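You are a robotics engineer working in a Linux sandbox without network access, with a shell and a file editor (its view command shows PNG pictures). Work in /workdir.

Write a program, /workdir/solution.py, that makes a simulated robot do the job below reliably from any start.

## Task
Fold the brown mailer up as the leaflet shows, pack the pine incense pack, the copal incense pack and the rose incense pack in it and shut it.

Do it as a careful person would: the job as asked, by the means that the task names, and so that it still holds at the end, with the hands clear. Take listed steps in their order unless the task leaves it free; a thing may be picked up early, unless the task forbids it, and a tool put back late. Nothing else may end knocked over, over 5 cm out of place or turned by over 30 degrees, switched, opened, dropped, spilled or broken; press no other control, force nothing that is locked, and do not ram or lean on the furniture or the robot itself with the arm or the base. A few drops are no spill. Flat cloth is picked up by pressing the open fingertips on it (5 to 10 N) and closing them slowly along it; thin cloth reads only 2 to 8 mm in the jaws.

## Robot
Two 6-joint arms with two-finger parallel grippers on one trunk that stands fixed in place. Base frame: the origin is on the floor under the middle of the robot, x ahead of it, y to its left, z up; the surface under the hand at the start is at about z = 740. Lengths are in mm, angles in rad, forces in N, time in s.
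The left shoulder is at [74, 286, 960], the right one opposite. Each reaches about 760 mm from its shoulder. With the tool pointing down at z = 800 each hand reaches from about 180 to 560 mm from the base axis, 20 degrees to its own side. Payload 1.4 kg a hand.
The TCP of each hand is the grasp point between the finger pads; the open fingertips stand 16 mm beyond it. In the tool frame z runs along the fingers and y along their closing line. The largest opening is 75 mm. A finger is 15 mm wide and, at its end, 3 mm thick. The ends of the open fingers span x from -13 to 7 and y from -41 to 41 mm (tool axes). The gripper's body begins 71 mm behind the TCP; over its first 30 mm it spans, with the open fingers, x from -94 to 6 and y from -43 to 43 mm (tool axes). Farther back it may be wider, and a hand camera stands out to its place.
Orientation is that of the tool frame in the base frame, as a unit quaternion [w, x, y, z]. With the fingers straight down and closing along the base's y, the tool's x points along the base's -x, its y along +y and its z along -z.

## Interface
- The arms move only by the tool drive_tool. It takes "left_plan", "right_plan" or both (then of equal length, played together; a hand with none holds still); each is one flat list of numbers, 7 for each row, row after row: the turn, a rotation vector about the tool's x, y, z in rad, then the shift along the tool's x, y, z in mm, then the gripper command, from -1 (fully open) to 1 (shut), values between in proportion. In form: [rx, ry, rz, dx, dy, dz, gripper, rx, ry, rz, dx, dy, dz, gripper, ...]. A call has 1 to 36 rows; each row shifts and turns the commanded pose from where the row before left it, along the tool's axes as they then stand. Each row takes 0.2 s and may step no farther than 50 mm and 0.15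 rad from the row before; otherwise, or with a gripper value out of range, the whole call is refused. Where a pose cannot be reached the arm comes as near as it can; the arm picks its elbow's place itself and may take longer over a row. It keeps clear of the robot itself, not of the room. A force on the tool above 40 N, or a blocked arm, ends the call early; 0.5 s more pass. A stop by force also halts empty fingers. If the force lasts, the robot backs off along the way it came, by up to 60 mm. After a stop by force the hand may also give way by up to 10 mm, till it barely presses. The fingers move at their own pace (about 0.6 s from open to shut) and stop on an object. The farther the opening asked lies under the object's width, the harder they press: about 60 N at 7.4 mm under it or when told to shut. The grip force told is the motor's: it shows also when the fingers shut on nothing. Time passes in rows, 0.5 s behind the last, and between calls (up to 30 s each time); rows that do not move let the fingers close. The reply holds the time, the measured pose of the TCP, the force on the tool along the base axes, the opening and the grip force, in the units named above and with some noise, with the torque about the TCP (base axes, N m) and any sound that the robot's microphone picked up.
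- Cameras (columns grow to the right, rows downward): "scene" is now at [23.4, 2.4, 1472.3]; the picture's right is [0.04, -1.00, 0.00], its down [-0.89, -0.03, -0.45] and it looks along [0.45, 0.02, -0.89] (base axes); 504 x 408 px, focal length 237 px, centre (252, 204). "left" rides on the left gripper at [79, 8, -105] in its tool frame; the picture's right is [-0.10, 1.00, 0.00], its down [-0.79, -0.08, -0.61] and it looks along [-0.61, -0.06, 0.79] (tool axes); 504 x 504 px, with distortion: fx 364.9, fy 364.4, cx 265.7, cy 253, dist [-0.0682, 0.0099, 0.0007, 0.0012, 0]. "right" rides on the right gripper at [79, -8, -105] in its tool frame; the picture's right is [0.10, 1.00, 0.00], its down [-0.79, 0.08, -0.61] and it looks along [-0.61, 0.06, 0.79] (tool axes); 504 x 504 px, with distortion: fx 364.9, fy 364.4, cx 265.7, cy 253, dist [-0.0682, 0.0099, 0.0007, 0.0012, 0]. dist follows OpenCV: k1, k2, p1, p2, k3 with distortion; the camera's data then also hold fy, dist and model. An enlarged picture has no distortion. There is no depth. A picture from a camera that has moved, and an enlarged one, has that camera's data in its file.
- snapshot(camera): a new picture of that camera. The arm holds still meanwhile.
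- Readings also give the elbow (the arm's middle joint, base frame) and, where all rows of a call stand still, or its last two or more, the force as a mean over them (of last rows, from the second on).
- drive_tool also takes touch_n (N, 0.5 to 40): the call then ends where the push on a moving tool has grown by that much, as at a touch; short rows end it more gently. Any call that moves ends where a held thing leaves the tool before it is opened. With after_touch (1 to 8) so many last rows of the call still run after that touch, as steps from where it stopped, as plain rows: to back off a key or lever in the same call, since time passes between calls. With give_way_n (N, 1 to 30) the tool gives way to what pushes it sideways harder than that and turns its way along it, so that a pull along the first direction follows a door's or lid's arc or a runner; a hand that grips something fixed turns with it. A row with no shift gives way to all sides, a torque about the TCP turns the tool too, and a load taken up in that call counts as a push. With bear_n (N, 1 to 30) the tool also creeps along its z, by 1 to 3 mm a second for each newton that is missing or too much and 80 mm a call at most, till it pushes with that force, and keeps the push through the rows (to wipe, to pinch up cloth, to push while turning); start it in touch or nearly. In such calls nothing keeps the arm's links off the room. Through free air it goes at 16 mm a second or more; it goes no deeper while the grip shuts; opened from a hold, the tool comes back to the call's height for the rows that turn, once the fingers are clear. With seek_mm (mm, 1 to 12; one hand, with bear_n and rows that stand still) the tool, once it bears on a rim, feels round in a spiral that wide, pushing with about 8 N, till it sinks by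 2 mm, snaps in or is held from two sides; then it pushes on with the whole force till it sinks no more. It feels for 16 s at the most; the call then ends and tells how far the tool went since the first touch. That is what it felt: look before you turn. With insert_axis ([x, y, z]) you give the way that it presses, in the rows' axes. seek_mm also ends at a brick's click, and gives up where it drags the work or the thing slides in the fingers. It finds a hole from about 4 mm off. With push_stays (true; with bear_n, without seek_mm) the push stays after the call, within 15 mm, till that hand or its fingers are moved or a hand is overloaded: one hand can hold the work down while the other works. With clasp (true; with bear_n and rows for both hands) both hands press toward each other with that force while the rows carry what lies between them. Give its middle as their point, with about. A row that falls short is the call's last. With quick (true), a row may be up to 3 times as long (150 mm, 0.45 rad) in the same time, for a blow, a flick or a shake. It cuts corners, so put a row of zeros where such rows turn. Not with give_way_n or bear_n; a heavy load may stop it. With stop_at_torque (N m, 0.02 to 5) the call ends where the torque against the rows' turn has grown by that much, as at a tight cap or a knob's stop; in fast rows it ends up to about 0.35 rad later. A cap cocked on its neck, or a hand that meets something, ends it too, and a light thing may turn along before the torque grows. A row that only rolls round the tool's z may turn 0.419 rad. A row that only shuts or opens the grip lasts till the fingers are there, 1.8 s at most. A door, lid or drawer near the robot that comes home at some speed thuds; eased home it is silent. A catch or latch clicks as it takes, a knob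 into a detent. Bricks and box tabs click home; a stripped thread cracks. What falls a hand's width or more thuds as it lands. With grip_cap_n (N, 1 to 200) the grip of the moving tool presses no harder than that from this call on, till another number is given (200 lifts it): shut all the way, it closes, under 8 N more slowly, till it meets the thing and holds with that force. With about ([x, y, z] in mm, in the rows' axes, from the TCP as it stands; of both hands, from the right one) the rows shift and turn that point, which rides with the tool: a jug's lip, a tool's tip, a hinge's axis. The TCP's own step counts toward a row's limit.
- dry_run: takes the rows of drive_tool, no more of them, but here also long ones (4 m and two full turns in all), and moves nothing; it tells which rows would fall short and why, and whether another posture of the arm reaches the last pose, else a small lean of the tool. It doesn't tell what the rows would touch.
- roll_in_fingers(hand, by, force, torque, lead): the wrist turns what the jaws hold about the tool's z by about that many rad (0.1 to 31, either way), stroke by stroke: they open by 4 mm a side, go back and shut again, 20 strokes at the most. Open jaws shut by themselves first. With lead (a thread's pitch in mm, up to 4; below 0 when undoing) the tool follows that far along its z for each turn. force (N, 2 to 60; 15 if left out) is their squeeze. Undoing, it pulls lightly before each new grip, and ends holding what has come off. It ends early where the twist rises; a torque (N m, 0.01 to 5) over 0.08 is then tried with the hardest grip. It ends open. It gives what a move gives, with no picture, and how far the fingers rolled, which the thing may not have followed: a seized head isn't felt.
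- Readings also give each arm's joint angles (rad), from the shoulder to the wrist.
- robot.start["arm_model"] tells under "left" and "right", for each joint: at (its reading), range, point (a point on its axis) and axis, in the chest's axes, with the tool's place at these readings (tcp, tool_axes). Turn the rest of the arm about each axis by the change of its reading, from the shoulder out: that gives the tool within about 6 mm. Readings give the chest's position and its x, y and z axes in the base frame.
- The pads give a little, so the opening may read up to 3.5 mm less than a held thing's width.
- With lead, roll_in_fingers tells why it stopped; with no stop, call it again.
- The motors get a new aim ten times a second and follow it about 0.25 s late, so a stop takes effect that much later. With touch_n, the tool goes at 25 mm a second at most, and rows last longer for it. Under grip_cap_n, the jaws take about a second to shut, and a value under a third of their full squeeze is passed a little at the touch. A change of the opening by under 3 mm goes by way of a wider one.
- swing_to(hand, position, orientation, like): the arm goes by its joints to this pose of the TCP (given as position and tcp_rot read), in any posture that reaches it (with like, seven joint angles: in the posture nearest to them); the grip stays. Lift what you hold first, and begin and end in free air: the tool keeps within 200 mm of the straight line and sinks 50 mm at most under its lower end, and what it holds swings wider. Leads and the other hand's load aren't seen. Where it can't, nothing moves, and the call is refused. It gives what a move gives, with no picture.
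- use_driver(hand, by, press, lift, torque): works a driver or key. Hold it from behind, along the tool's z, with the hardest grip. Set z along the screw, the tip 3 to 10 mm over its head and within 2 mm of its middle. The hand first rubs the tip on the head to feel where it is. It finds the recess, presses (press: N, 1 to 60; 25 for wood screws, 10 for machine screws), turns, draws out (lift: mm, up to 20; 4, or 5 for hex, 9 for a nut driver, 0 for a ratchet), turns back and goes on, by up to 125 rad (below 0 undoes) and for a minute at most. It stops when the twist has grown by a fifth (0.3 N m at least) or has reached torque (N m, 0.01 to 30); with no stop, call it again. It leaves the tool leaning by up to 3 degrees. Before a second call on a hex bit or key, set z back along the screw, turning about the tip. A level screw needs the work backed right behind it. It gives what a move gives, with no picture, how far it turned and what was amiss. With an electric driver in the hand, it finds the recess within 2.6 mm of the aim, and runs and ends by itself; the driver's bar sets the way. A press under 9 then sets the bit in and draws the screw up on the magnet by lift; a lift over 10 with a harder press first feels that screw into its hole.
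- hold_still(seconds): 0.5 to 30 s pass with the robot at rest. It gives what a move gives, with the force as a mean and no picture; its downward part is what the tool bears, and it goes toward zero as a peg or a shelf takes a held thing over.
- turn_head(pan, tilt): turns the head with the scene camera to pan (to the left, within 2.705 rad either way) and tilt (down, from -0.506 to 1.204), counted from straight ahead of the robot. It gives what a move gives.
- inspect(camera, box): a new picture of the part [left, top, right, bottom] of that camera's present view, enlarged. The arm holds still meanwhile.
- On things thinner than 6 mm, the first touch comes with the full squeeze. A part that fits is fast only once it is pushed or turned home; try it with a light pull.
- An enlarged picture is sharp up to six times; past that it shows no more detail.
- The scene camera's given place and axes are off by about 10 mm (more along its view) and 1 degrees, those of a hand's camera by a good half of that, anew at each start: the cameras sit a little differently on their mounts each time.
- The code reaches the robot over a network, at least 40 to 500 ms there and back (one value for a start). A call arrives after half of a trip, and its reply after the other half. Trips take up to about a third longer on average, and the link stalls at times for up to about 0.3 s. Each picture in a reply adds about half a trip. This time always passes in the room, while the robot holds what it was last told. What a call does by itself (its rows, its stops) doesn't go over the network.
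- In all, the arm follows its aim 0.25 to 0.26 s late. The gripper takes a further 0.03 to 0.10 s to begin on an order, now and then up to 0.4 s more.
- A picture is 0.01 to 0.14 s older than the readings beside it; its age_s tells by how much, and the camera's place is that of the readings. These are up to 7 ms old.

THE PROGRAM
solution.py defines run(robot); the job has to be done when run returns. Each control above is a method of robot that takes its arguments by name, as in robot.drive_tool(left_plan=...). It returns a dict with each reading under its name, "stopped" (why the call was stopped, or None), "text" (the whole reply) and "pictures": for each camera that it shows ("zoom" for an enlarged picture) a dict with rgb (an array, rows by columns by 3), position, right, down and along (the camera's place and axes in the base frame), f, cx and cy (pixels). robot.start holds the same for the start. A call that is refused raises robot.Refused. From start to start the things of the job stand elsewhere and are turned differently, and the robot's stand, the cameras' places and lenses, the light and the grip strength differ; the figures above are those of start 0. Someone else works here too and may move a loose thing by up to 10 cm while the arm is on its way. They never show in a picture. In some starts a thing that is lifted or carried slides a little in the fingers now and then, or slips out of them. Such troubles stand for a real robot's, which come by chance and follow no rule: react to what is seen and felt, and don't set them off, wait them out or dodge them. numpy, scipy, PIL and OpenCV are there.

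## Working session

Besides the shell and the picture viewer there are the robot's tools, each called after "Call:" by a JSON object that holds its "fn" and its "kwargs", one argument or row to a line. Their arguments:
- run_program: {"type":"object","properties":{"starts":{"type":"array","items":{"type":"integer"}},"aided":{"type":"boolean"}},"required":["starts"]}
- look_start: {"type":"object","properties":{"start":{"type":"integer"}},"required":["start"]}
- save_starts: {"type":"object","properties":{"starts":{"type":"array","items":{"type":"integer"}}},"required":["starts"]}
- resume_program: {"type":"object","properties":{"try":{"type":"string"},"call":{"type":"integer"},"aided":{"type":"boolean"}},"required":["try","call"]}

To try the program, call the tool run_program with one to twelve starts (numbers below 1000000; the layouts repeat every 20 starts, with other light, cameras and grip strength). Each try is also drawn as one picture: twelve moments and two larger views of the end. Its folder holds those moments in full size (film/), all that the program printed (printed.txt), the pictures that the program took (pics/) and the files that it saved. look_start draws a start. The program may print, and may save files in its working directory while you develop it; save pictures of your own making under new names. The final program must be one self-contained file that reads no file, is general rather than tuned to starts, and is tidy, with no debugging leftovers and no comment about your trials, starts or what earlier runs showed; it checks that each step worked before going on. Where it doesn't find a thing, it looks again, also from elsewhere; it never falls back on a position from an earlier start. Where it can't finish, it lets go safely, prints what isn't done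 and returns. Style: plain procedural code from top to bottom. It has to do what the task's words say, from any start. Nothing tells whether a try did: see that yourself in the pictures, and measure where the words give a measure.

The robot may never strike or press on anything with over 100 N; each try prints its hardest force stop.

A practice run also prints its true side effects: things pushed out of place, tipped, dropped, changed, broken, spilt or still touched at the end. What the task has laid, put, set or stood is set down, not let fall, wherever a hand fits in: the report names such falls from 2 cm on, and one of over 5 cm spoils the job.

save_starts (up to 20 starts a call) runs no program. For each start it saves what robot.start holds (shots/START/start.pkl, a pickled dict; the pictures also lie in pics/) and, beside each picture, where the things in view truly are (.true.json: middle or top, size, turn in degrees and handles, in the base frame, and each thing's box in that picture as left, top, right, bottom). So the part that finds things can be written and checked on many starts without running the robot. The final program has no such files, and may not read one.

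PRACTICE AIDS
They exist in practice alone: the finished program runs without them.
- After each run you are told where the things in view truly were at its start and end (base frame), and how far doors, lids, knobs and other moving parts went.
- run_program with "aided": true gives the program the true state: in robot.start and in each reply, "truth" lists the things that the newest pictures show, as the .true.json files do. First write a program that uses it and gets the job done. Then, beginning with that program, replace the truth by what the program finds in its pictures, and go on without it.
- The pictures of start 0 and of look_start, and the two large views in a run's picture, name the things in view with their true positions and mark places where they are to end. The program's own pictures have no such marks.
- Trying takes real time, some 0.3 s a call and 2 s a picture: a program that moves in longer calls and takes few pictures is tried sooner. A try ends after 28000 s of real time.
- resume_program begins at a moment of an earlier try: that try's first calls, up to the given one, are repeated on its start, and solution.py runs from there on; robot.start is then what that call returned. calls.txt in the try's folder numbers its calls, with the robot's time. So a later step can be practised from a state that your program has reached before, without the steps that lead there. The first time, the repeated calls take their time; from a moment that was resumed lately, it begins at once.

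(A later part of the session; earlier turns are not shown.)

View /tmp/table085.png

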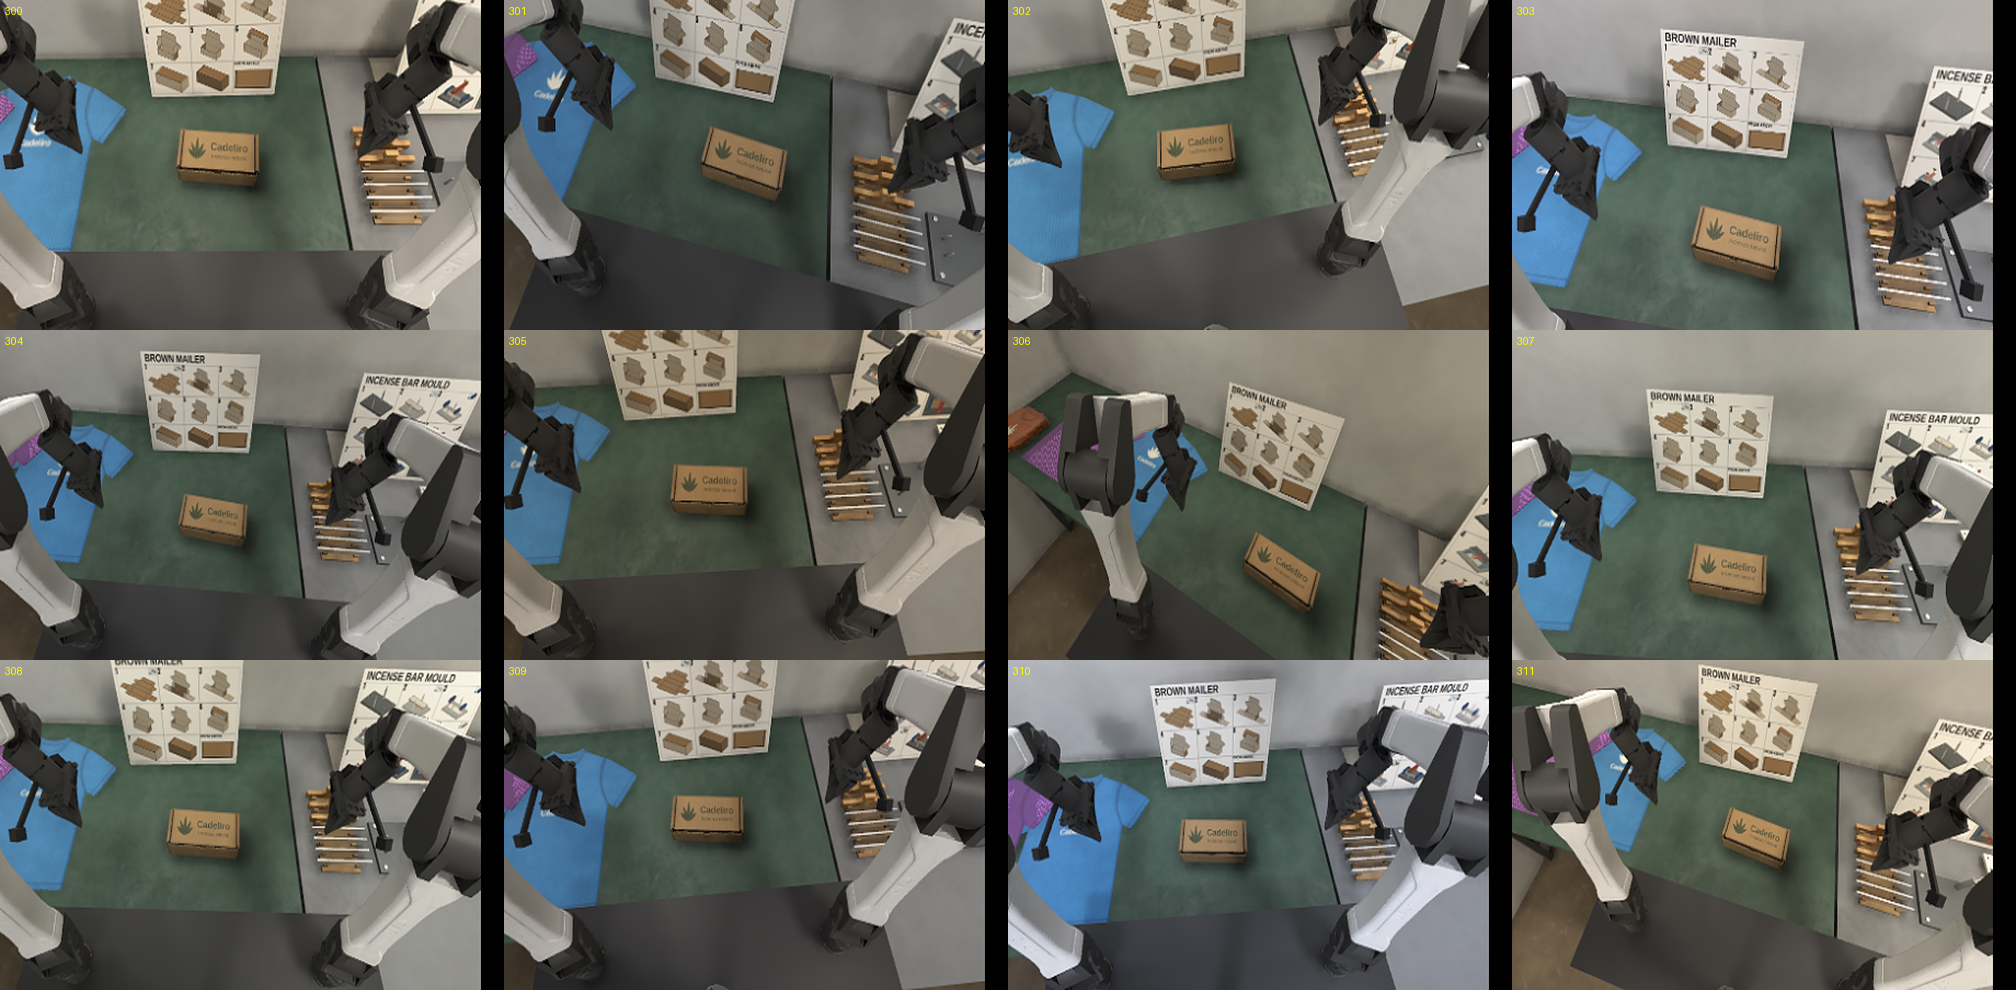

